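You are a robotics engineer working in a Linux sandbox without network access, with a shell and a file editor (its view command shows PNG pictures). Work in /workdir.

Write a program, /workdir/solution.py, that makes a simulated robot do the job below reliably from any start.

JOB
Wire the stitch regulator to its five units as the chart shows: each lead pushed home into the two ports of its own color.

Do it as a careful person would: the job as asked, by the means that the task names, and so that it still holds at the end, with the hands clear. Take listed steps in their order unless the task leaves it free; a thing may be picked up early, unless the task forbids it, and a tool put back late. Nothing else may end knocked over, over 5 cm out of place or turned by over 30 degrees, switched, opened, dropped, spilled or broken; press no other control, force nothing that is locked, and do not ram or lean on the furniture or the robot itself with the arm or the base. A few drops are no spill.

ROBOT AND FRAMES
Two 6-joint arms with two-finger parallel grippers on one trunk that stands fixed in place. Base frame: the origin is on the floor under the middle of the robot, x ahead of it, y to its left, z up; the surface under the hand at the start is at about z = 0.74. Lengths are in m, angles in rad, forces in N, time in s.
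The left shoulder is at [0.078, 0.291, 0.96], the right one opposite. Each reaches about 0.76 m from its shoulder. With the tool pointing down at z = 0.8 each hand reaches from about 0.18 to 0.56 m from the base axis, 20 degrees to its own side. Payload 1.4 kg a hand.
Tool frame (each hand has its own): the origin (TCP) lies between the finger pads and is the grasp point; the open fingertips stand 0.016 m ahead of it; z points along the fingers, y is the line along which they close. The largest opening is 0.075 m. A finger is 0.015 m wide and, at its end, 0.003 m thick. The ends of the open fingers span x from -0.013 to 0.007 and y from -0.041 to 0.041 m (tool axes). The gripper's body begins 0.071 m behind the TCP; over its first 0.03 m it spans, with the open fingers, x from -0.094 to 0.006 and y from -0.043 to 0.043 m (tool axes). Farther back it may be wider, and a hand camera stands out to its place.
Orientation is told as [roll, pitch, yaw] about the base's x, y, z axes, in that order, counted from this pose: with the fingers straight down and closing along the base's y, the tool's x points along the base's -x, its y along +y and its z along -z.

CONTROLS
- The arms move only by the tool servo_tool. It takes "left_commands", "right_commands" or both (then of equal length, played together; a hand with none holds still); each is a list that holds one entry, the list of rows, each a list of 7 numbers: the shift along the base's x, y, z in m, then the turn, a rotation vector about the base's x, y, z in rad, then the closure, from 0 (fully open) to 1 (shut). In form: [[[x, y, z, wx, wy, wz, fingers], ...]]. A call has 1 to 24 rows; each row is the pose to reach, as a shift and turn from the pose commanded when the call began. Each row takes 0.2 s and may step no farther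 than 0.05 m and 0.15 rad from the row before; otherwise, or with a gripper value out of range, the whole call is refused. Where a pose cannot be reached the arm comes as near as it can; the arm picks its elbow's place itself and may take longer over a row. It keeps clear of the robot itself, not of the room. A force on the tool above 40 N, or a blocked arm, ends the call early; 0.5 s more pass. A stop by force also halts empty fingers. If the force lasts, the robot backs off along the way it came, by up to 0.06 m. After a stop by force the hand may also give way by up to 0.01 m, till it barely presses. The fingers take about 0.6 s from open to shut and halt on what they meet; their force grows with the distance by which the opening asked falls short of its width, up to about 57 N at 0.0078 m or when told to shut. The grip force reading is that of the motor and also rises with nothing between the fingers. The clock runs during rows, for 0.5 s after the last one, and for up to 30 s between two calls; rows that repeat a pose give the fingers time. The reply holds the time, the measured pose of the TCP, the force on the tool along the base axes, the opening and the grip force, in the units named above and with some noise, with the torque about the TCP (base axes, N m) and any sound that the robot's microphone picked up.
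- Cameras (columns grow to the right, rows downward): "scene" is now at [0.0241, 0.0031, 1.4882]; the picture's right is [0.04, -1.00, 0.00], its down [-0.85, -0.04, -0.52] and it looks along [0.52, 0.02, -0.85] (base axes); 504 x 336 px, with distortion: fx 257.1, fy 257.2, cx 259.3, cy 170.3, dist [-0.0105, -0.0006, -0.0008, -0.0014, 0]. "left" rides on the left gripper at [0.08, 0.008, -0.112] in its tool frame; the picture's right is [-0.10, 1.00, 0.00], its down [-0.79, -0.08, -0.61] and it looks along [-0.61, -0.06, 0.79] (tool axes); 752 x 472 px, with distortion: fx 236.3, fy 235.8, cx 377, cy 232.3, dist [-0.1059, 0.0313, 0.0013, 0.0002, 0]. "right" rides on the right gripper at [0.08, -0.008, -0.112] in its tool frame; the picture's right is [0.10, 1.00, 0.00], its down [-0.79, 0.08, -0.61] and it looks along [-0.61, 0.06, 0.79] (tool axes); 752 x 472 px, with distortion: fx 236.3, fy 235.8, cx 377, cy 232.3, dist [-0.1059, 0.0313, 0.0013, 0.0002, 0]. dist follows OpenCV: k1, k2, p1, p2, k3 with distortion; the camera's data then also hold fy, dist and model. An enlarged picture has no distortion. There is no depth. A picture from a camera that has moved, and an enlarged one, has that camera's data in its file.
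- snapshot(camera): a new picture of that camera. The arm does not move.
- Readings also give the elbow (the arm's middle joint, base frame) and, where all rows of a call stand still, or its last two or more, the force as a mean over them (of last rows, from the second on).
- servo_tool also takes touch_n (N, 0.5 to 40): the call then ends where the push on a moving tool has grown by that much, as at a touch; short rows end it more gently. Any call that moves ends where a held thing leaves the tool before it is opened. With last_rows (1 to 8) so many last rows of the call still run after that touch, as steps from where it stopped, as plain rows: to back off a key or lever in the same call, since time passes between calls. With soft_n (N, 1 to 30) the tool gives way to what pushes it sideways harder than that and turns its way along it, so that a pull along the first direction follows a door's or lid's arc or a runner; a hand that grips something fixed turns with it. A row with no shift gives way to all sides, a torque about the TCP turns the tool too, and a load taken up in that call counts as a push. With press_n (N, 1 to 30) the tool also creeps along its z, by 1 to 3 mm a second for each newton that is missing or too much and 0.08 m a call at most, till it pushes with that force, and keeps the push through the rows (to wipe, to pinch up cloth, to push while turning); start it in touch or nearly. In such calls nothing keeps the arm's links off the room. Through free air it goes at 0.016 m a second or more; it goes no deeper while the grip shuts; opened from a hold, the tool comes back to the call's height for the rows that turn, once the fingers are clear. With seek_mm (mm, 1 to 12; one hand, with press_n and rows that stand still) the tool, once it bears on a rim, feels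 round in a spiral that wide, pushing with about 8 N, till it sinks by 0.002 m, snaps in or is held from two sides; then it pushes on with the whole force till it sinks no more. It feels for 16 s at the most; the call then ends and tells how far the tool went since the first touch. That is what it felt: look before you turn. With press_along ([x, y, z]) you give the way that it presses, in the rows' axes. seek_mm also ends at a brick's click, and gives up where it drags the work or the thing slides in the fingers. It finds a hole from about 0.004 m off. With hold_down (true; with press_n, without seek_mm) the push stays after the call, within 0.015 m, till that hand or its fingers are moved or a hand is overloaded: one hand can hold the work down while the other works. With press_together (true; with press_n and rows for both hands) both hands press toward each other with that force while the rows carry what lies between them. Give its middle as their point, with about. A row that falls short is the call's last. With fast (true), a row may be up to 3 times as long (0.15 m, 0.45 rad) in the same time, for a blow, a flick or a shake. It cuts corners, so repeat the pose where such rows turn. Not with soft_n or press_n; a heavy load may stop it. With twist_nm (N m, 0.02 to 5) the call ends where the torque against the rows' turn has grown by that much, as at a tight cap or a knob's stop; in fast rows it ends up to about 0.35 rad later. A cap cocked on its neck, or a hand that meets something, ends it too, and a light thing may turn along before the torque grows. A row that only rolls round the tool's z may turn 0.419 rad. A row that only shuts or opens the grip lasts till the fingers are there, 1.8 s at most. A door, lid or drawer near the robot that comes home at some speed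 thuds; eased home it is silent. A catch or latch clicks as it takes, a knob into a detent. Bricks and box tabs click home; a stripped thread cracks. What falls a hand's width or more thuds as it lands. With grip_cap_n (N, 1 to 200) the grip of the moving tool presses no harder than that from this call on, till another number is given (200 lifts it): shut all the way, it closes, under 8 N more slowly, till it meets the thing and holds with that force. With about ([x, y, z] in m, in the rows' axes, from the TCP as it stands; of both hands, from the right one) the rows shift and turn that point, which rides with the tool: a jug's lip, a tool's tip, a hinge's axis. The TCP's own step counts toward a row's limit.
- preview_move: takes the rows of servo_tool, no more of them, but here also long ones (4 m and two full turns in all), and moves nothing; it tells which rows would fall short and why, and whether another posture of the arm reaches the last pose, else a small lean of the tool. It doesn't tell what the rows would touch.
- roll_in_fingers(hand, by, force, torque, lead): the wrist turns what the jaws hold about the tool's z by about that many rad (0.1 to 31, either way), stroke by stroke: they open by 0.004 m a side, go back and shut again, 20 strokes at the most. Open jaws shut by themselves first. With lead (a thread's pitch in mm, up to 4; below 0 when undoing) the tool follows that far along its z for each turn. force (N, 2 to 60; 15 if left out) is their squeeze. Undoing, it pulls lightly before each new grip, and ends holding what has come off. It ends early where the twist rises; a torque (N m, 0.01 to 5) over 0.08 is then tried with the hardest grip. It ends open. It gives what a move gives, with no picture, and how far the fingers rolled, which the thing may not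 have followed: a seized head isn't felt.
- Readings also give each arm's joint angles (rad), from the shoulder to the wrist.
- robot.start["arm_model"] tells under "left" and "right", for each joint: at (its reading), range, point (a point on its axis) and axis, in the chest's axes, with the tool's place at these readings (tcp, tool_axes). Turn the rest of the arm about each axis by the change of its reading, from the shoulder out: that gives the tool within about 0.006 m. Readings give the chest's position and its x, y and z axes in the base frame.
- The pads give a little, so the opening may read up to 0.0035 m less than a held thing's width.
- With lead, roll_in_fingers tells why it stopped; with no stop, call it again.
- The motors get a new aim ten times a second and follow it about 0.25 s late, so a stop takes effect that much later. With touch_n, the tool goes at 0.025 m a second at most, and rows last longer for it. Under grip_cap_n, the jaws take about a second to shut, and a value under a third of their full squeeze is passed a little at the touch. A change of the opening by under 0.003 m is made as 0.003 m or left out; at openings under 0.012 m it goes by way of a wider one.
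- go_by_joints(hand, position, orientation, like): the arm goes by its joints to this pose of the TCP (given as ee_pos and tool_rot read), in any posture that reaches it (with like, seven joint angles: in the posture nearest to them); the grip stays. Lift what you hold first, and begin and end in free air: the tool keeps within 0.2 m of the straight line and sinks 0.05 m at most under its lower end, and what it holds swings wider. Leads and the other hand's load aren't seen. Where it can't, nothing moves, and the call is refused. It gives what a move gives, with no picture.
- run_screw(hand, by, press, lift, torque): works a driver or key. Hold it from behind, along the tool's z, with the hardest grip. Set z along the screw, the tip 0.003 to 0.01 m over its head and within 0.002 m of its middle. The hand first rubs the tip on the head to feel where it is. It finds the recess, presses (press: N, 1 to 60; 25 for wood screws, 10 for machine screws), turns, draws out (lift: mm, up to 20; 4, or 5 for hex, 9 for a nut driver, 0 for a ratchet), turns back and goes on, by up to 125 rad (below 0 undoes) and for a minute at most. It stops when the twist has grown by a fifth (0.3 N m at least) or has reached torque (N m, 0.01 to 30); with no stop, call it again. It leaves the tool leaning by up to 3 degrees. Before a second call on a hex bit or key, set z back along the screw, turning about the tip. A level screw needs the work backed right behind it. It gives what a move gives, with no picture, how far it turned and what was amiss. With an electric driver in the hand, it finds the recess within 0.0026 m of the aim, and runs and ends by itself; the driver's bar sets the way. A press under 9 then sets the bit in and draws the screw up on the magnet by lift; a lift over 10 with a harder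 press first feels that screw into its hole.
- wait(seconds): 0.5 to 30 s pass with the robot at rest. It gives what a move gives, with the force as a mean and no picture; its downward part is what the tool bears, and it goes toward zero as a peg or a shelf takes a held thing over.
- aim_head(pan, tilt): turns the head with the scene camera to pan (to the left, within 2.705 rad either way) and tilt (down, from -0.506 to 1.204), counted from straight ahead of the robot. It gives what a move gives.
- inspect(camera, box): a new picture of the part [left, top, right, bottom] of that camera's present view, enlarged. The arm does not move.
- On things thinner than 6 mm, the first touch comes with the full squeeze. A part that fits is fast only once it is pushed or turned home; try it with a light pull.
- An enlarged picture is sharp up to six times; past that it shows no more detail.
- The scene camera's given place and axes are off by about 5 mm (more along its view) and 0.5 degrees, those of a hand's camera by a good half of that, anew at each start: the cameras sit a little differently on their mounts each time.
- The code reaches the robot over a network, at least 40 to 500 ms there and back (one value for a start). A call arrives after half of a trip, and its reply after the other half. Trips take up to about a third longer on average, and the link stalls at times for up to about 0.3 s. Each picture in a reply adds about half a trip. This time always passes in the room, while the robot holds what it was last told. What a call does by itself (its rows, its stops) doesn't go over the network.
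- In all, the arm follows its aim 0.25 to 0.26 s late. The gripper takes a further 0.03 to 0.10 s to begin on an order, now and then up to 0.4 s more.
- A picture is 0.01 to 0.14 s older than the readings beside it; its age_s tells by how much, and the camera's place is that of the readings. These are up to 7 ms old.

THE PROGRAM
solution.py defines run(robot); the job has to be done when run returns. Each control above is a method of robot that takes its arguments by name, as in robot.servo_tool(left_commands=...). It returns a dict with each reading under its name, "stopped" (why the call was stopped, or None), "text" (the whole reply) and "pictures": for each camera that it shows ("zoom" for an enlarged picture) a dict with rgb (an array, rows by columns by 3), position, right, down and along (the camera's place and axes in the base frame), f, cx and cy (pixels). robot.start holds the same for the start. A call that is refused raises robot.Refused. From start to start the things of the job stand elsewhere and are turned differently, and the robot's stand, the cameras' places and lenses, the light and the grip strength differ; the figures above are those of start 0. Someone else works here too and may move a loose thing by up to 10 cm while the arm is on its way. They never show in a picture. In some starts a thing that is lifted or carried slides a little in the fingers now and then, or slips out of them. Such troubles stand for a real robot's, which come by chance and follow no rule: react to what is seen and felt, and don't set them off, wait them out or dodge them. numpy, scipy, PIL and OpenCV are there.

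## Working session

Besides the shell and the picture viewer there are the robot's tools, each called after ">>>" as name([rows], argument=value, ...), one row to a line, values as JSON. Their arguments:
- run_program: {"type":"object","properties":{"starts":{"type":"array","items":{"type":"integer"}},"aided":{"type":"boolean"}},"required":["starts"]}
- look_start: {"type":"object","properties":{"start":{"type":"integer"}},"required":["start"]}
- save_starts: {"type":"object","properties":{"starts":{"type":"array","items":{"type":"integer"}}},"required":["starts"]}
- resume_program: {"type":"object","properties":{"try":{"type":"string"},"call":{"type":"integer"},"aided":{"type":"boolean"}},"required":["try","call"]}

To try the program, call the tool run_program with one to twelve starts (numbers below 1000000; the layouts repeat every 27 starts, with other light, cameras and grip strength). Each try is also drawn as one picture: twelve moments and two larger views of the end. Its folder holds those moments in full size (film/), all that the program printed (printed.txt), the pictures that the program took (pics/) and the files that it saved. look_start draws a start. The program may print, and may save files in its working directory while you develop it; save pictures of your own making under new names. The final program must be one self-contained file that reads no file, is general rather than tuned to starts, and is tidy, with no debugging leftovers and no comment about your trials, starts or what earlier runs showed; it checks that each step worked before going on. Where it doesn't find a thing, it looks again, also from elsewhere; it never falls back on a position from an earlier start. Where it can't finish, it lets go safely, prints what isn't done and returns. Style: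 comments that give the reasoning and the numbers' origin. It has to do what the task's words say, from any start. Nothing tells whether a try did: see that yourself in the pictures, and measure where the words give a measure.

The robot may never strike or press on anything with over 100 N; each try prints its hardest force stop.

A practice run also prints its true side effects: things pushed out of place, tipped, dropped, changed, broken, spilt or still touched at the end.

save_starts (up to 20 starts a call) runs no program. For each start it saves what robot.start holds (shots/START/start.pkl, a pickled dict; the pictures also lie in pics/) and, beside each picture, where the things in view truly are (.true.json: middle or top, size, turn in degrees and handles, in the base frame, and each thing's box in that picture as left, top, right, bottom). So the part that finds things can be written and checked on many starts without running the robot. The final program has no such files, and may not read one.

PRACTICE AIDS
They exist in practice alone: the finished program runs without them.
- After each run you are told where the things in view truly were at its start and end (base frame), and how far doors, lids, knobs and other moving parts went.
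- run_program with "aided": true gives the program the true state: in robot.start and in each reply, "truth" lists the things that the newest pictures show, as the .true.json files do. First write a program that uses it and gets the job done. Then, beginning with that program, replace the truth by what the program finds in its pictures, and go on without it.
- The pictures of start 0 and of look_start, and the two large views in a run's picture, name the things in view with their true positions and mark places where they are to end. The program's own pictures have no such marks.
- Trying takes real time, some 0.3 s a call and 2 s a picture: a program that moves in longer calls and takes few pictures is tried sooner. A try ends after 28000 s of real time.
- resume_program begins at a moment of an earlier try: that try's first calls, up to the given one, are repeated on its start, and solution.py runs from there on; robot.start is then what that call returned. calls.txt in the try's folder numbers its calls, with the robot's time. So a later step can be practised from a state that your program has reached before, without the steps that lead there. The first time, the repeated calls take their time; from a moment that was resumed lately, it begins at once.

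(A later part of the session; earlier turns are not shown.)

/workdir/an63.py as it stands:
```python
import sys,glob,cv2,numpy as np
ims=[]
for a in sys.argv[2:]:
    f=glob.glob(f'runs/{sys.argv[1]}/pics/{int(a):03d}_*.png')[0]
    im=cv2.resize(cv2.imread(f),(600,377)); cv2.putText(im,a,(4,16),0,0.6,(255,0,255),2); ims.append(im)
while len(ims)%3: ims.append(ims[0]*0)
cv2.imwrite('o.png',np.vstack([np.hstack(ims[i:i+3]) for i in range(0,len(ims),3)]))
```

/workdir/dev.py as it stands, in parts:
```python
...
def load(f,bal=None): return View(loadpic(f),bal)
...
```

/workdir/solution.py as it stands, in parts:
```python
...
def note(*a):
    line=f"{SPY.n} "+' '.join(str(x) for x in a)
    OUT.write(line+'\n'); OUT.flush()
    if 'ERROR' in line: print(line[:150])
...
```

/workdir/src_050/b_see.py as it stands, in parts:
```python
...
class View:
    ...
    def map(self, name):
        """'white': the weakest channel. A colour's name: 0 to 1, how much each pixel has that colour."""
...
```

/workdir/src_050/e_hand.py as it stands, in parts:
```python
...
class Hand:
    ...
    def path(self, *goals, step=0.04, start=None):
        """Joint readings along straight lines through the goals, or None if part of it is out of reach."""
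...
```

>>> resume_program(try="050_start18", call=599, aided=true)

```text
start 18: the program ran to its end; ended at 1356 s after 101 calls; force stops 0; side effects: none; picture: runs/053_start18/film.png
truly, at the start (base frame, m): black lead middle [0.515, 0.269, 0.743]; black plug middle [0.432, 0.334, 0.747], turned 94.0 degrees; black plug middle [0.438, 0.251, 0.747], turned 94.0 degrees; yellow lead middle [0.521, 0.117, 0.744]; yellow plug middle [0.439, 0.166, 0.747], turned 122.0 degrees; yellow plug middle [0.483, 0.095, 0.747], turned 122.0 degrees; green lead middle [0.527, -0.053, 0.743]; green plug middle [0.461, -0.019, 0.747], turned 96.0 degrees; green plug middle [0.47, -0.102, 0.747], turned 96.0 degrees; blue lead middle [0.526, -0.216, 0.743]; blue plug middle [0.487, -0.184, 0.747], turned 82.0 degrees; blue plug middle [0.475, -0.267, 0.747], turned 82.0 degrees; red lead middle [0.518, -0.398, 0.743]; red plug middle [0.45, -0.39, 0.747], turned 79.0 degrees; red plug middle [0.434, -0.473, 0.747], turned 79.0 degrees
truly, at the end (base frame, m): black lead middle [0.499, 0.16, 0.758]; black plug middle [0.53, 0.285, 0.782], turned -90.0 degrees; black plug middle [0.53, 0.05, 0.782], turned -90.0 degrees; yellow lead middle [0.507, 0.084, 0.769]; yellow plug middle [0.531, 0.205, 0.782], turned -90.0 degrees; yellow plug middle [0.531, 0.0, 0.782], turned -90.0 degrees; green lead middle [0.466, 0.036, 0.769]; green plug middle [0.531, 0.128, 0.782], turned -90.0 degrees; green plug middle [0.531, -0.05, 0.782], turned -90.0 degrees; blue lead middle [0.489, -0.171, 0.765]; blue plug middle [0.529, -0.1, 0.782], turned -90.0 degrees; blue plug middle [0.529, -0.255, 0.782], turned -89.0 degrees; red lead middle [0.48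, -0.26, 0.775]; red plug middle [0.54, -0.15, 0.782], turned -90.0 degrees; red plug middle [0.54, -0.365, 0.782], turned -90.0 degrees; quilting thread cone middle [0.475, 0.5, 0.79], turned -90.0 degrees
All ten plugs are home.
calls 101 clock 1351.4
```

```bash
cd /workdir; grep -E "STEP|SETBACK" runs/053_start18/notes.txt | cut -c1-120; python3 final.py && cp solution.py sol_054.py && cp -r src src_054 && grep -c "DBG\|note(" solution.py; wc -l solution.py
```

```text
33 STEP 5.3 left green (-202,191 129) B 15 -> (-190,191 60) 
49 STEP 6.7 right green (-202,191 129) A 25 -> (-80,140 45) 
65 STEP 0.8 left green (-86,144 54) A 35 ->  2
unused def run
undefined set() lines 1919 longest 120
0
1919 solution.py
```

>>> run_program(starts=[24,25,26,41,45,46,47,48,49,50], aided=false)

```text
start 24: the program ran to its end; ended at 1141 s after 641 calls; force stops 0; side effects: none; picture: runs/054_start24/film.png
truly, at the start (base frame, m): black lead middle [0.524, 0.374, 0.744]; black plug middle [0.471, 0.463, 0.747], turned 75.0 degrees; black plug middle [0.45, 0.382, 0.747], turned 75.0 degrees; yellow lead middle [0.425, 0.199, 0.743]; yellow plug middle [0.317, 0.222, 0.747], turned 100.0 degrees; yellow plug middle [0.332, 0.139, 0.747], turned 100.0 degrees; green lead middle [0.492, 0.042, 0.743]; green plug middle [0.412, 0.092, 0.747], turned 69.0 degrees; green plug middle [0.382, 0.014, 0.747], turned 69.0 degrees; blue lead middle [0.513, -0.108, 0.743]; blue plug middle [0.435, -0.073, 0.747], turned 83.0 degrees; blue plug middle [0.425, -0.157, 0.747], turned 83.0 degrees; red lead middle [0.465, -0.219, 0.743]; red plug middle [0.35, -0.241, 0.747], turned 126.0 degrees; red plug middle [0.4, -0.309, 0.747], turned 126.0 degrees
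truly, at the end (base frame, m): black lead middle [0.486, 0.264, 0.761]; black plug middle [0.53, 0.385, 0.782], turned -90.0 degrees; black plug middle [0.53, 0.15, 0.782], turned -90.0 degrees; yellow lead middle [0.5, 0.193, 0.761]; yellow plug middle [0.531, 0.305, 0.782], turned -90.0 degrees; yellow plug middle [0.531, 0.1, 0.782], turned -90.0 degrees; green lead middle [0.486, 0.131, 0.77]; green plug middle [0.531, 0.05, 0.782], turned -90.0 degrees; green plug middle [0.532, 0.228, 0.782], turned -90.0 degrees; blue lead middle [0.519, -0.084, 0.759]; blue plug middle [0.529, 0.0, 0.782], turned -89.0 degrees; blue plug middle [0.529, -0.155, 0.782], turned -90.0 degrees; red lead middle [0.483, -0.153, 0.761]; red plug middle [0.54, -0.05, 0.782], turned -90.0 degrees; red plug middle [0.54, -0.265, 0.782], turned -90.0 degrees
Setback with the yellow lead: the fingers do not hold the plug alone
All ten plugs are home.

start 25: the program ran to its end; ended at 960 s after 623 calls; force stops 0; side effects: none; picture: runs/054_start25/film.png
truly, at the start (base frame, m): black lead middle [0.448, 0.239, 0.744]; black plug middle [0.377, 0.321, 0.747], turned 63.0 degrees; black plug middle [0.339, 0.247, 0.747], turned 63.0 degrees; yellow lead middle [0.456, 0.151, 0.743]; yellow plug middle [0.352, 0.189, 0.748], turned 92.0 degrees; yellow plug middle [0.355, 0.105, 0.747], turned 93.0 degrees; green lead middle [0.511, -0.05, 0.743]; green plug middle [0.41, -0.033, 0.747], turned 119.0 degrees; green plug middle [0.451, -0.106, 0.747], turned 119.0 degrees; blue lead middle [0.411, -0.17, 0.743]; blue plug middle [0.313, -0.116, 0.747], turned 89.0 degrees; blue plug middle [0.312, -0.2, 0.747], turned 89.0 degrees; red lead middle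 [0.527, -0.376, 0.743]; red plug middle [0.487, -0.342, 0.747], turned 57.0 degrees; red plug middle [0.442, -0.413, 0.747], turned 57.0 degrees
truly, at the end (base frame, m): black lead middle [0.506, 0.171, 0.764]; black plug middle [0.53, 0.285, 0.782], turned -91.0 degrees; black plug middle [0.53, 0.05, 0.782], turned -90.0 degrees; yellow lead middle [0.508, 0.11, 0.76]; yellow plug middle [0.531, 0.205, 0.782], turned -90.0 degrees; yellow plug middle [0.531, 0.0, 0.782], turned -90.0 degrees; green lead middle [0.514, 0.034, 0.762]; green plug middle [0.531, 0.128, 0.782], turned -90.0 degrees; green plug middle [0.531, -0.05, 0.782], turned -90.0 degrees; blue lead middle [0.505, -0.159, 0.762]; blue plug middle [0.53, -0.1, 0.782], turned -90.0 degrees; blue plug middle [0.53, -0.255, 0.782], turned -90.0 degrees; red lead middle [0.504, -0.246, 0.769]; red plug middle [0.54, -0.15, 0.782], turned -90.0 degrees; red plug middle [0.54, -0.365, 0.782], turned -90.0 degrees; quilting thread cone middle [0.475, 0.5, 0.79], turned -90.0 degrees
All ten plugs are home.

start 26: the program ran to its end; ended at 1291 s after 758 calls; force stops 1, the hardest at 40 N; side effects: none; picture: runs/054_start26/film.png
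truly, at the start (base frame, m): black lead middle [0.461, 0.33, 0.743]; black plug middle [0.373, 0.398, 0.747], turned 105.0 degrees; black plug middle [0.395, 0.317, 0.747], turned 105.0 degrees; yellow lead middle [0.446, 0.15, 0.743]; yellow plug middle [0.341, 0.178, 0.747], turned 102.0 degrees; yellow plug middle [0.358, 0.096, 0.747], turned 102.0 degrees; green lead middle [0.471, -0.068, 0.744]; green plug middle [0.426, -0.063, 0.747], turned 68.0 degrees; green plug middle [0.395, -0.141, 0.747], turned 68.0 degrees; blue lead middle [0.417, -0.052, 0.743]; blue plug middle [0.315, -0.016, 0.747], turned 93.0 degrees; blue plug middle [0.32, -0.1, 0.747], turned 93.0 degrees; red lead middle [0.452, -0.336, 0.743]; red plug middle [0.353, -0.332, 0.747], turned 97.0 degrees; red plug middle [0.364, -0.416, 0.747], turned 97.0 degrees
truly, at the end (base frame, m): black lead middle [0.448, 0.215, 0.759]; black plug middle [0.48, 0.335, 0.782], turned -90.0 degrees; black plug middle [0.48, 0.1, 0.782], turned -90.0 degrees; yellow lead middle [0.456, 0.151, 0.76]; yellow plug middle [0.481, 0.255, 0.782], turned -90.0 degrees; yellow plug middle [0.481, 0.05, 0.782], turned -90.0 degrees; green lead middle [0.397, 0.064, 0.762]; green plug middle [0.482, 0.0, 0.782], turned -90.0 degrees; green plug middle [0.481, 0.178, 0.782], turned -90.0 degrees; blue lead middle [0.456, -0.106, 0.763]; blue plug middle [0.479, -0.05, 0.782], turned -90.0 degrees; blue plug middle [0.479, -0.205, 0.782], turned -90.0 degrees; red lead middle [0.419, -0.216, 0.761]; red plug middle [0.49, -0.1, 0.782], turned -90.0 degrees; red plug middle [0.49, -0.315, 0.782], turned -90.0 degrees; quilting thread cone middle [0.425, 0.55, 0.79], turned -90.0 degrees
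Setback with the green lead: the plug lies otherwise than planned
Setback with the green lead: the fingers did not get round the plug
Setback with the green lead: stopped in row 1 (left hand): the force on the tool passed its limit at 40 N (the readings are from after the stop); the commanded pose is now the measured one
Setback with the blue lead: the fingers do not hold the plug alone
All ten plugs are home.

start 41: the program ran to its end; ended at 1270 s after 657 calls; force stops 0; side effects: none; picture: runs/054_start41/film.png
truly, at the start (base frame, m): black lead middle [0.461, 0.364, 0.743]; black plug middle [0.37, 0.425, 0.747], turned 79.0 degrees; black plug middle [0.354, 0.342, 0.747], turned 79.0 degrees; yellow lead middle [0.511, 0.246, 0.744]; yellow plug middle [0.443, 0.236, 0.747], turned 129.0 degrees; yellow plug middle [0.496, 0.171, 0.747], turned 129.0 degrees; green lead middle [0.531, 0.044, 0.743]; green plug middle [0.475, 0.071, 0.747], turned 100.0 degrees; green plug middle [0.489, -0.012, 0.747], turned 100.0 degrees; blue lead middle [0.518, -0.156, 0.743]; blue plug middle [0.462, -0.168, 0.747], turned 91.0 degrees; blue plug middle [0.463, -0.252, 0.747], turned 91.0 degrees; red lead middle [0.464, -0.263, 0.743]; red plug middle [0.349, -0.261, 0.747], turned 111.0 degrees; red plug middle [0.379, -0.339, 0.747], turned 111.0 degrees
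truly, at the end (base frame, m): black lead middle [0.46, 0.276, 0.761]; black plug middle [0.53, 0.385, 0.782], turned -90.0 degrees; black plug middle [0.53, 0.15, 0.782], turned -90.0 degrees; yellow lead middle [0.477, 0.185, 0.77]; yellow plug middle [0.531, 0.305, 0.782], turned -89.0 degrees; yellow plug middle [0.531, 0.1, 0.782], turned -91.0 degrees; green lead middle [0.479, 0.131, 0.772]; green plug middle [0.531, 0.228, 0.782], turned -90.0 degrees; green plug middle [0.532, 0.05, 0.782], turned -90.0 degrees; blue lead middle [0.493, -0.08, 0.761]; blue plug middle [0.529, 0.0, 0.782], turned -90.0 degrees; blue plug middle [0.529, -0.155, 0.782], turned -90.0 degrees; red lead middle [0.485, -0.153, 0.761]; red plug middle [0.54, -0.05, 0.782], turned -90.0 degrees; red plug middle [0.54, -0.265, 0.782], turned -90.0 degrees
All ten plugs are home.

start 45: the program ran to its end; ended at 1201 s after 613 calls; force stops 0; side effects: none; picture: runs/054_start45/film.png
truly, at the start (base frame, m): black lead middle [0.515, 0.269, 0.743]; black plug middle [0.432, 0.334, 0.747], turned 94.0 degrees; black plug middle [0.438, 0.251, 0.747], turned 94.0 degrees; yellow lead middle [0.521, 0.117, 0.744]; yellow plug middle [0.439, 0.166, 0.747], turned 122.0 degrees; yellow plug middle [0.483, 0.095, 0.747], turned 122.0 degrees; green lead middle [0.527, -0.053, 0.743]; green plug middle [0.461, -0.019, 0.747], turned 96.0 degrees; green plug middle [0.47, -0.102, 0.747], turned 96.0 degrees; blue lead middle [0.526, -0.216, 0.743]; blue plug middle [0.487, -0.184, 0.747], turned 82.0 degrees; blue plug middle [0.475, -0.267, 0.747], turned 82.0 degrees; red lead middle [0.518, -0.398, 0.743]; red plug middle [0.45, -0.39, 0.747],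 turned 79.0 degrees; red plug middle [0.434, -0.473, 0.747], turned 79.0 degrees
truly, at the end (base frame, m): black lead middle [0.47, 0.168, 0.762]; black plug middle [0.53, 0.285, 0.782], turned -90.0 degrees; black plug middle [0.53, 0.05, 0.782], turned -90.0 degrees; yellow lead middle [0.504, 0.077, 0.763]; yellow plug middle [0.531, 0.205, 0.782], turned -90.0 degrees; yellow plug middle [0.531, 0.0, 0.782], turned -90.0 degrees; green lead middle [0.478, 0.035, 0.761]; green plug middle [0.531, 0.128, 0.782], turned -90.0 degrees; green plug middle [0.531, -0.05, 0.782], turned -90.0 degrees; blue lead middle [0.488, -0.17, 0.765]; blue plug middle [0.529, -0.1, 0.782], turned -90.0 degrees; blue plug middle [0.53, -0.255, 0.782], turned -90.0 degrees; red lead middle [0.481, -0.26, 0.774]; red plug middle [0.54, -0.15, 0.782], turned -90.0 degrees; red plug middle [0.54, -0.365, 0.782], turned -90.0 degrees; quilting thread cone middle [0.475, 0.5, 0.79], turned -90.0 degrees
Setback with the green lead: the fingers did not get round the plug
All ten plugs are home.

start 46: the program ran to its end; ended at 1171 s after 645 calls; force stops 0; side effects: none; picture: runs/054_start46/film.png
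truly, at the start (base frame, m): black lead middle [0.501, 0.405, 0.743]; black plug middle [0.406, 0.469, 0.747], turned 97.0 degrees; black plug middle [0.416, 0.386, 0.747], turned 97.0 degrees; yellow lead middle [0.514, 0.138, 0.744]; yellow plug middle [0.45, 0.139, 0.747], turned 81.0 degrees; yellow plug middle [0.437, 0.056, 0.747], turned 81.0 degrees; green lead middle [0.454, 0.04, 0.743]; green plug middle [0.366, 0.088, 0.747], turned 73.0 degrees; green plug middle [0.342, 0.007, 0.747], turned 73.0 degrees; blue lead middle [0.516, -0.091, 0.743]; blue plug middle [0.437, -0.036, 0.747], turned 87.0 degrees; blue plug middle [0.433, -0.12, 0.747], turned 87.0 degrees; red lead middle [0.51, -0.266, 0.743]; red plug middle [0.412, -0.287, 0.747], turned 127.0 degrees; red plug middle [0.463, -0.354, 0.747], turned 127.0 degrees
truly, at the end (base frame, m): black lead middle [0.465, 0.274, 0.76]; black plug middle [0.53, 0.385, 0.782], turned -90.0 degrees; black plug middle [0.53, 0.15, 0.782], turned -90.0 degrees; yellow lead middle [0.493, 0.203, 0.762]; yellow plug middle [0.531, 0.305, 0.782], turned -89.0 degrees; yellow plug middle [0.532, 0.1, 0.782], turned -90.0 degrees; green lead middle [0.499, 0.151, 0.781]; green plug middle [0.531, 0.05, 0.782], turned 90.0 degrees; green plug middle [0.531, 0.228, 0.782], turned -90.0 degrees; blue lead middle [0.518, -0.069, 0.769]; blue plug middle [0.529, 0.0, 0.782], turned -90.0 degrees; blue plug middle [0.529, -0.155, 0.782], turned -91.0 degrees; red lead middle [0.466, -0.16, 0.76]; red plug middle [0.54, -0.05, 0.782], turned -90.0 degrees; red plug middle [0.54, -0.265, 0.782], turned -90.0 degrees
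All ten plugs are home.

start 47: the program ran to its end; ended at 937 s after 547 calls; force stops 0; side effects: none; picture: runs/054_start47/film.png
truly, at the start (base frame, m): black lead middle [0.442, 0.427, 0.743]; black plug middle [0.333, 0.436, 0.747], turned 109.0 degrees; black plug middle [0.36, 0.356, 0.747], turned 109.0 degrees; yellow lead middle [0.5, 0.215, 0.743]; yellow plug middle [0.392, 0.237, 0.747], turned 125.0 degrees; yellow plug middle [0.44, 0.169, 0.747], turned 125.0 degrees; green lead middle [0.494, 0.046, 0.743]; green plug middle [0.402, 0.091, 0.747], turned 81.0 degrees; green plug middle [0.389, 0.008, 0.747], turned 81.0 degrees; blue lead middle [0.528, -0.105, 0.753]; blue plug middle [0.458, -0.047, 0.747], turned 110.0 degrees; blue plug middle [0.486, -0.126, 0.747], turned 110.0 degrees; red lead middle [0.517, -0.265, 0.743]; red plug middle [0.429, -0.246, 0.747], turned 92.0 degrees; red plug middle [0.432, -0.33, 0.747], turned 92.0 degrees
truly, at the end (base frame, m): black lead middle [0.45, 0.269, 0.762]; black plug middle [0.53, 0.385, 0.782], turned -90.0 degrees; black plug middle [0.53, 0.15, 0.782], turned -90.0 degrees; yellow lead middle [0.496, 0.196, 0.76]; yellow plug middle [0.531, 0.305, 0.782], turned -90.0 degrees; yellow plug middle [0.531, 0.1, 0.782], turned -90.0 degrees; green lead middle [0.441, 0.132, 0.758]; green plug middle [0.531, 0.05, 0.782], turned -90.0 degrees; green plug middle [0.531, 0.228, 0.782], turned -90.0 degrees; blue lead middle [0.484, -0.079, 0.774]; blue plug middle [0.529, 0.0, 0.782], turned -90.0 degrees; blue plug middle [0.529, -0.155, 0.782], turned -90.0 degrees; red lead middle [0.469, -0.159, 0.759]; red plug middle [0.54, -0.05, 0.782], turned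 -90.0 degrees; red plug middle [0.54, -0.265, 0.782], turned -90.0 degrees
All ten plugs are home.

start 48: the program ran to its end; ended at 1312 s after 670 calls; force stops 1, the hardest at 40 N; side effects: none; picture: runs/054_start48/film.png
truly, at the start (base frame, m): black lead middle [0.527, 0.362, 0.743]; black plug middle [0.466, 0.422, 0.747], turned 87.0 degrees; black plug middle [0.462, 0.338, 0.747], turned 87.0 degrees; yellow lead middle [0.515, 0.198, 0.744]; yellow plug middle [0.448, 0.251, 0.747], turned 71.0 degrees; yellow plug middle [0.42, 0.172, 0.747], turned 71.0 degrees; green lead middle [0.443, 0.082, 0.743]; green plug middle [0.336, 0.111, 0.747], turned 97.0 degrees; green plug middle [0.346, 0.028, 0.747], turned 97.0 degrees; blue lead middle [0.521, -0.112, 0.743]; blue plug middle [0.442, -0.092, 0.747], turned 100.0 degrees; blue plug middle [0.457, -0.175, 0.747], turned 100.0 degrees; red lead middle [0.515, -0.268, 0.743]; red plug middle [0.417, -0.277, 0.747], turned 114.0 degrees; red plug middle [0.452, -0.354, 0.747], turned 114.0 degrees
truly, at the end (base frame, m): black lead middle [0.479, 0.266, 0.764]; black plug middle [0.53, 0.385, 0.782], turned -90.0 degrees; black plug middle [0.53, 0.15, 0.782], turned -90.0 degrees; yellow lead middle [0.502, 0.204, 0.758]; yellow plug middle [0.532, 0.305, 0.782], turned -90.0 degrees; yellow plug middle [0.531, 0.1, 0.782], turned -90.0 degrees; green lead middle [0.438, 0.14, 0.76]; green plug middle [0.531, 0.05, 0.782], turned -90.0 degrees; green plug middle [0.531, 0.228, 0.782], turned -90.0 degrees; blue lead middle [0.505, -0.08, 0.758]; blue plug middle [0.529, 0.0, 0.782], turned -90.0 degrees; blue plug middle [0.529, -0.155, 0.782], turned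 -90.0 degrees; red lead middle [0.463, -0.161, 0.761]; red plug middle [0.54, -0.05, 0.782], turned -90.0 degrees; red plug middle [0.54, -0.265, 0.782], turned -90.0 degrees
Setback with the red lead: no free way
All ten plugs are home.

start 49: the program ran to its end; ended at 1302 s after 644 calls; force stops 0; side effects: none; picture: runs/054_start49/film.png
truly, at the start (base frame, m): black lead middle [0.483, 0.307, 0.743]; black plug middle [0.375, 0.304, 0.747], turned 115.0 degrees; black plug middle [0.41, 0.227, 0.747], turned 115.0 degrees; yellow lead middle [0.458, 0.11, 0.743]; yellow plug middle [0.363, 0.17, 0.747], turned 85.0 degrees; yellow plug middle [0.355, 0.086, 0.747], turned 85.0 degrees; green lead middle [0.512, -0.005, 0.743]; green plug middle [0.437, 0.082, 0.747], turned 93.0 degrees; green plug middle [0.441, -0.002, 0.747], turned 93.0 degrees; blue lead middle [0.417, -0.184, 0.743]; blue plug middle [0.317, -0.122, 0.747], turned 89.0 degrees; blue plug middle [0.316, -0.206, 0.747], turned 89.0 degrees; red lead middle [0.524, -0.294, 0.743]; red plug middle [0.458, -0.205, 0.748], turned 95.0 degrees; red plug middle [0.465, -0.289, 0.747], turned 95.0 degrees
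truly, at the end (base frame, m): black lead middle [0.496, 0.167, 0.761]; black plug middle [0.53, 0.285, 0.782], turned -90.0 degrees; black plug middle [0.53, 0.05, 0.782], turned -90.0 degrees; yellow lead middle [0.499, 0.098, 0.76]; yellow plug middle [0.531, 0.205, 0.782], turned -90.0 degrees; yellow plug middle [0.531, 0.0, 0.782], turned -90.0 degrees; green lead middle [0.5, 0.027, 0.765]; green plug middle [0.531, 0.128, 0.782], turned -90.0 degrees; green plug middle [0.531, -0.05, 0.782], turned -90.0 degrees; blue lead middle [0.49, -0.162, 0.761]; blue plug middle [0.53, -0.1, 0.782], turned -90.0 degrees; blue plug middle [0.529, -0.255, 0.782], turned -90.0 degrees; red lead middle [0.504, -0.264, 0.766]; red plug middle [0.54, -0.15, 0.782], turned -90.0 degrees; red plug middle [0.54, -0.365, 0.782], turned -90.0 degrees; quilting thread cone middle [0.475, 0.5, 0.79], turned -90.0 degrees
All ten plugs are home.

start 50: the program ran to its end; ended at 843 s after 517 calls; force stops 0; side effects: none; picture: runs/054_start50/film.png
truly, at the start (base frame, m): black lead middle [0.456, 0.433, 0.743]; black plug middle [0.375, 0.515, 0.747], turned 89.0 degrees; black plug middle [0.374, 0.431, 0.747], turned 89.0 degrees; yellow lead middle [0.452, 0.374, 0.746]; yellow plug middle [0.35, 0.391, 0.747], turned 103.0 degrees; yellow plug middle [0.37, 0.309, 0.747], turned 103.0 degrees; green lead middle [0.401, 0.165, 0.743]; green plug middle [0.297, 0.2, 0.747], turned 94.0 degrees; green plug middle [0.302, 0.117, 0.747], turned 94.0 degrees; blue lead middle [0.378, 0.009, 0.743]; blue plug middle [0.288, 0.069, 0.747], turned 79.0 degrees; blue plug middle [0.272, -0.014, 0.747], turned 79.0 degrees; red lead middle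 [0.419, -0.206, 0.743]; red plug middle [0.332, -0.133, 0.747], turned 72.0 degrees; red plug middle [0.305, -0.212, 0.747], turned 72.0 degrees; wiring chart middle [0.711, 0.158, 0.873], turned -88.0 degrees
truly, at the end (base frame, m): black lead middle [0.404, 0.328, 0.759]; black plug middle [0.48, 0.2, 0.782], turned -90.0 degrees; black plug middle [0.48, 0.435, 0.782], turned -90.0 degrees; yellow lead middle [0.458, 0.266, 0.76]; yellow plug middle [0.481, 0.355, 0.782], turned -90.0 degrees; yellow plug middle [0.481, 0.15, 0.782], turned -91.0 degrees; green lead middle [0.451, 0.18, 0.762]; green plug middle [0.481, 0.278, 0.782], turned -90.0 degrees; green plug middle [0.481, 0.1, 0.782], turned -90.0 degrees; blue lead middle [0.385, -0.028, 0.76]; blue plug middle [0.48, -0.105, 0.782], turned -90.0 degrees; blue plug middle [0.479, 0.05, 0.782], turned -90.0 degrees; red lead middle [0.456, -0.11, 0.761]; red plug middle [0.49, 0.0, 0.782], turned -90.0 degrees; red plug middle [0.49, -0.215, 0.782], turned -90.0 degrees
All ten plugs are home.
```

```bash
cd /workdir; ls runs/054_start26; grep -n -i "stop\|force" runs/054_start26/calls.txt runs/054_start48/calls.txt | head; cat runs/054_start26/printed.txt runs/054_start48/printed.txt; head -5 runs/054_start26/calls.txt; cat runs/054_start26/pics/010_*.json | head -c 700
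```

```text
calls.txt
film
film.png
pics
printed.txt
solution.py
Setback with the green lead: the plug lies otherwise than planned
Setback with the green lead: the fingers did not get round the plug
Setback with the green lead: stopped in row 1 (left hand): the force on the tool passed its limit at 40 N (the readings are from after the stop); the commanded pose is now the measured one
Setback with the blue lead: the fingers do not hold the plug alone
All ten plugs are home.
Setback with the red lead: no free way
All ten plugs are home.
1 2.1 s servo_tool
2 4.2 s servo_tool
3 5.5 s aim_head
4 5.7 s snapshot
5 6.2 s inspect
{"position": [0.2319, 0.2, 0.9876], "right": [0.0976, 0.9952, -0.0055], "down": [0.7663, -0.0716, 0.6385], "along": [0.6351, -0.0666, -0.7696], "f": 236.3, "cx": 377.0, "cy": 232.3, "fy": 235.8, "dist": [-0.1059, 0.0313, 0.0013, 0.0002, 0], "model": "radial", "age_s": 0.11}
```

View /workdir/runs/054_start26/film.png

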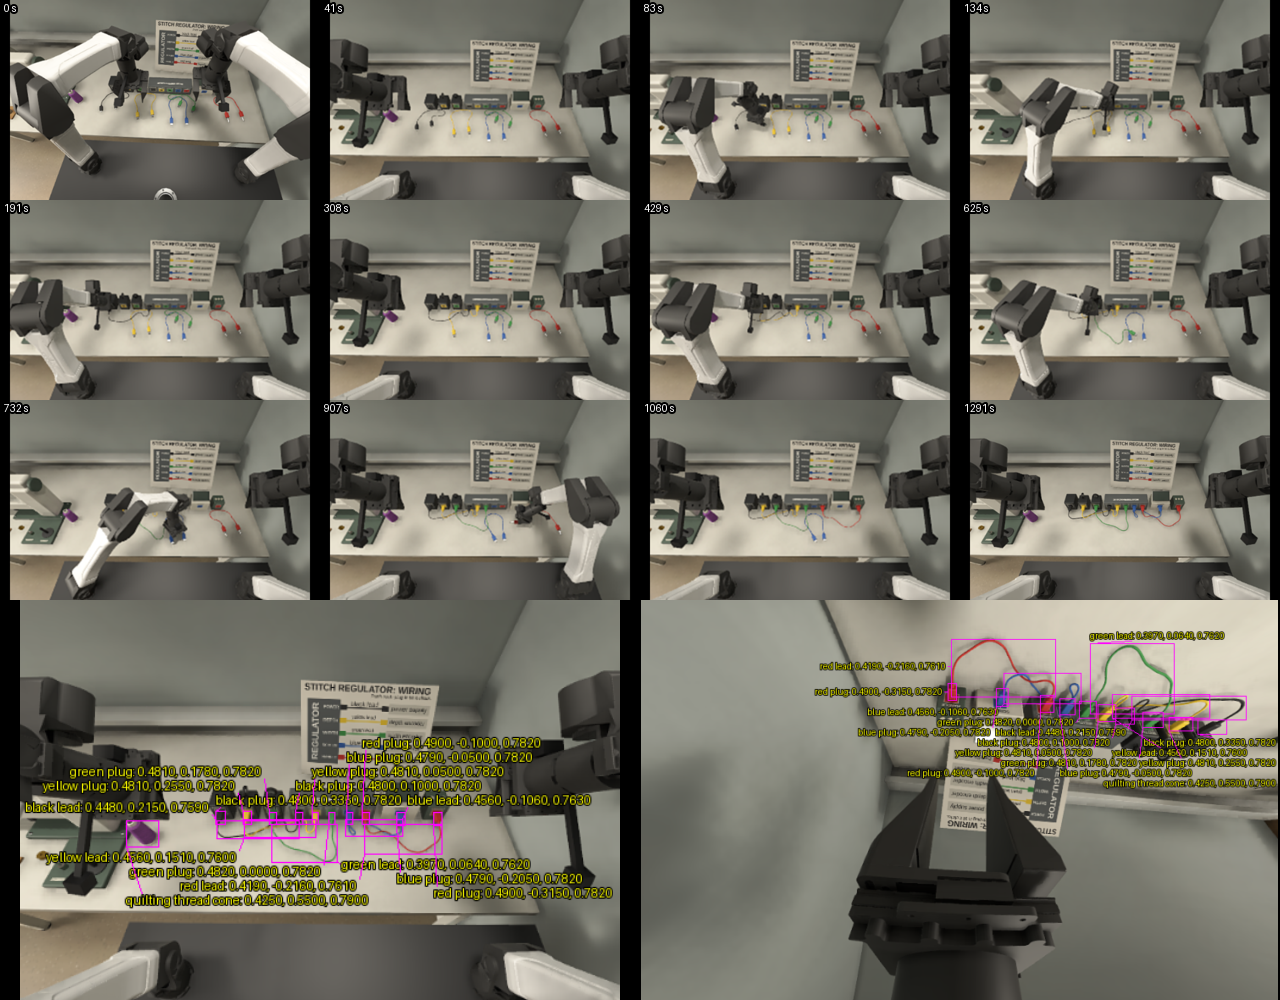

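```bash
cd /workdir && cat > an65.py <<'E'
import sys,glob,json,os
run=sys.argv[1]; a,b=map(float,sys.argv[2:4])
calls=[l.split() for l in open(f'runs/{run}/calls.txt') if l[0].isdigit()]
pics=sorted((int(os.path.basename(f).split('_')[0]),f) for f in glob.glob(f'runs/{run}/pics/*.json'))
pics=[p for p in pics if p[0]>0]
k=0; out=[]
for c in calls:
    n,t,name=int(c[0]),float(c[1]),c[3]
    s=f"{n}:{t:.0f}{name[:2]}"
    if name in('inspect','snapshot'):
        num,f=pics[k]; k+=1
        p=json.load(open(f))['position']
        s+=f"[{num}{'H' if p[2]>1.3 else ''}]"
    if a<=t<=b: out.append(s)
print(' '.join(out)); print(k,len(pics))
E
python3 an65.py 054_start26 640 830
```

```text
374:640se 375:641sn[423] 376:642se 377:643se 378:645se 379:648se 380:648in[428H] 381:650in[429H] 382:651in[430H] 383:652go 384:658se 385:658in[433] 386:660se 387:660in[436] 388:662se 389:662in[438] 390:668se 391:668in[440H] 392:669in[441H] 393:670in[442H] 394:676go 395:681se 396:682se 397:683in[446] 398:684se 399:685in[448] 400:687se 401:687in[450] 402:689se 403:689in[452] 404:691se 405:691in[454] 406:693se 407:695se 408:695in[458] 409:697se 410:698in[460] 411:699se 412:700in[462] 413:702se 414:704se 415:704in[465] 416:706se 417:706in[467] 418:707se 419:709se 420:715se 421:716se 422:716in[472H] 423:717in[473H] 424:718in[474H] 425:723go 426:729se 427:730se 428:730in[478] 429:732se 430:732in[481] 431:734se 432:735in[483] 433:736se 434:736in[485] 435:738se 436:739go 437:740se 438:742se 439:747se 440:749se 441:749in[492H] 442:750in[493H] 443:751in[494H] 444:757go 445:761se 446:761in[497] 447:763se 448:764in[499] 449:766se 450:766in[501] 451:767se 452:772se 453:774se 454:775se 455:777se 456:782se 457:783in[509H] 458:784in[510H] 459:785in[511H] 460:787go 461:791se 462:792in[514] 463:794se 464:794in[516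] 465:796se 466:796in[518] 467:798se 468:800se 469:800in[521] 470:804se 471:804sn[523] 472:807se 473:807in[525] 474:809se 475:811se 476:811sn[528] 477:814se 478:815se 479:817se 480:820se 481:820sn[534] 482:822se 483:825se 484:826sn[537] 485:829se 486:829sn[539]
279 279
```

```bash
cd /workdir && python3 an63.py 054_start26 441 450 460 467 473 478 483 485 493
```

```text
(no output)
```

View /workdir/o.png

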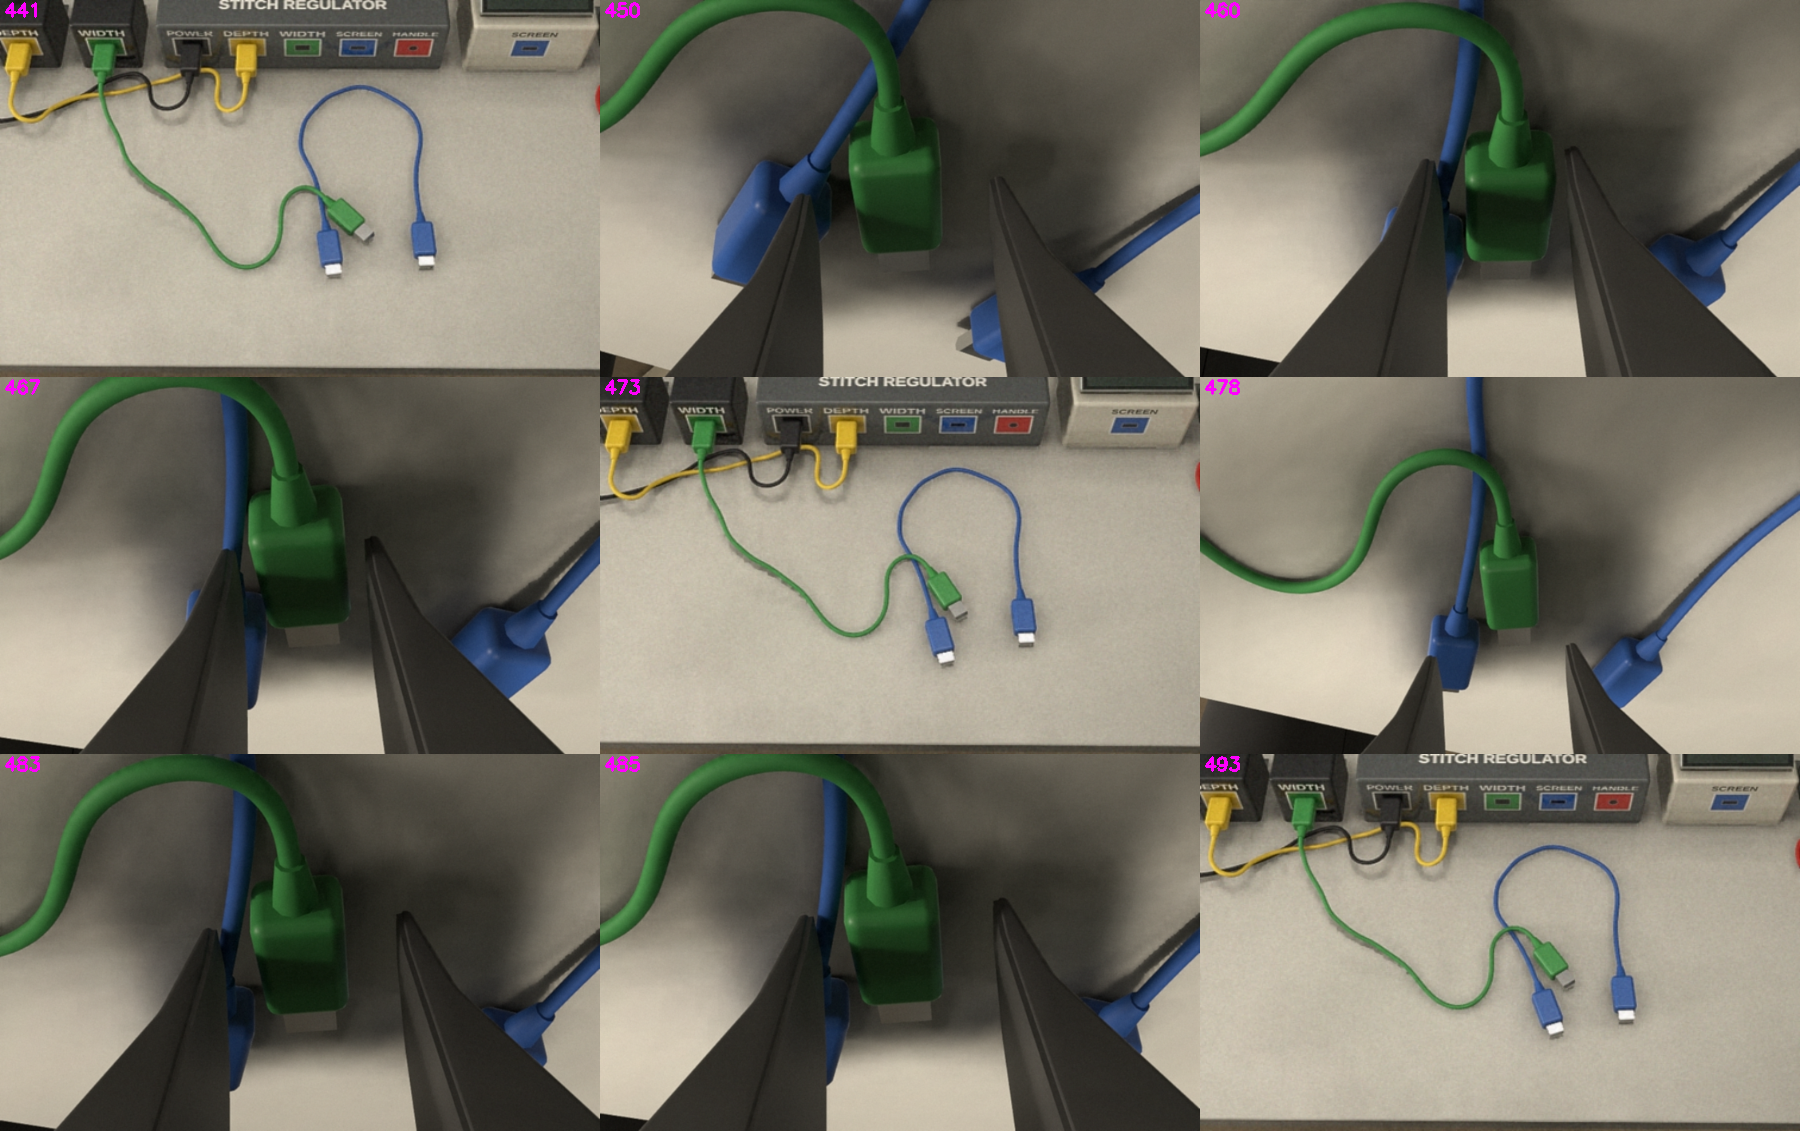

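```bash
cd /workdir && python3 an65.py 054_start48 60 1400 | tr ' ' '\n' | awk '{a[NR]=$0} END{for(i=1;i<=NR;i++) if(a[i]~/go/ && a[i-1]!~/H/){s=""; for(k=i-14;k<=i+12;k++) s=s" "a[k]; print s; print ""}}'; python3 an65.py 054_start48 60 1400 | tr ' ' '\n' | grep -c H
```

```text
 264:528sn[308] 265:530se 266:533se 267:534sn[311] 268:536se 269:539se 270:540sn[314] 271:542se 272:545se 273:546sn[317] 274:548se 275:551se 276:552sn[321] 277:554se 278:556go 279:556sn[324] 280:559se 281:561se 282:566se 283:566in[328] 284:568se 285:570se 286:572se 287:576se 288:577in[333H] 289:578in[334H] 290:580in[335H]

60
```

```bash
cd /workdir && python3 an65.py 054_start48 495 640; python3 an63.py 054_start48 305 308 311 317 321 324 328 333 334
```

```text
248:495se 249:498se 250:501se 251:503se 252:504sn[295] 253:506se 254:508se 255:510se 256:512se 257:515se 258:516sn[301] 259:518se 260:521se 261:521sn[305] 262:524se 263:527se 264:528sn[308] 265:530se 266:533se 267:534sn[311] 268:536se 269:539se 270:540sn[314] 271:542se 272:545se 273:546sn[317] 274:548se 275:551se 276:552sn[321] 277:554se 278:556go 279:556sn[324] 280:559se 281:561se 282:566se 283:566in[328] 284:568se 285:570se 286:572se 287:576se 288:577in[333H] 289:578in[334H] 290:580in[335H] 291:582go 292:587se 293:587in[339] 294:589se 295:590in[341] 296:592se 297:592in[343] 298:594se 299:596se 300:597in[346] 301:601se 302:602sn[348] 303:604se 304:605in[350] 305:607se 306:610se 307:610sn[353] 308:613se 309:614se 310:617se 311:619se 312:621se 313:622sn[360] 314:626se 315:626sn[362] 316:628se 317:632se 318:632sn[365] 319:634se 320:638se 321:638sn[368] 322:640se
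244 244
```

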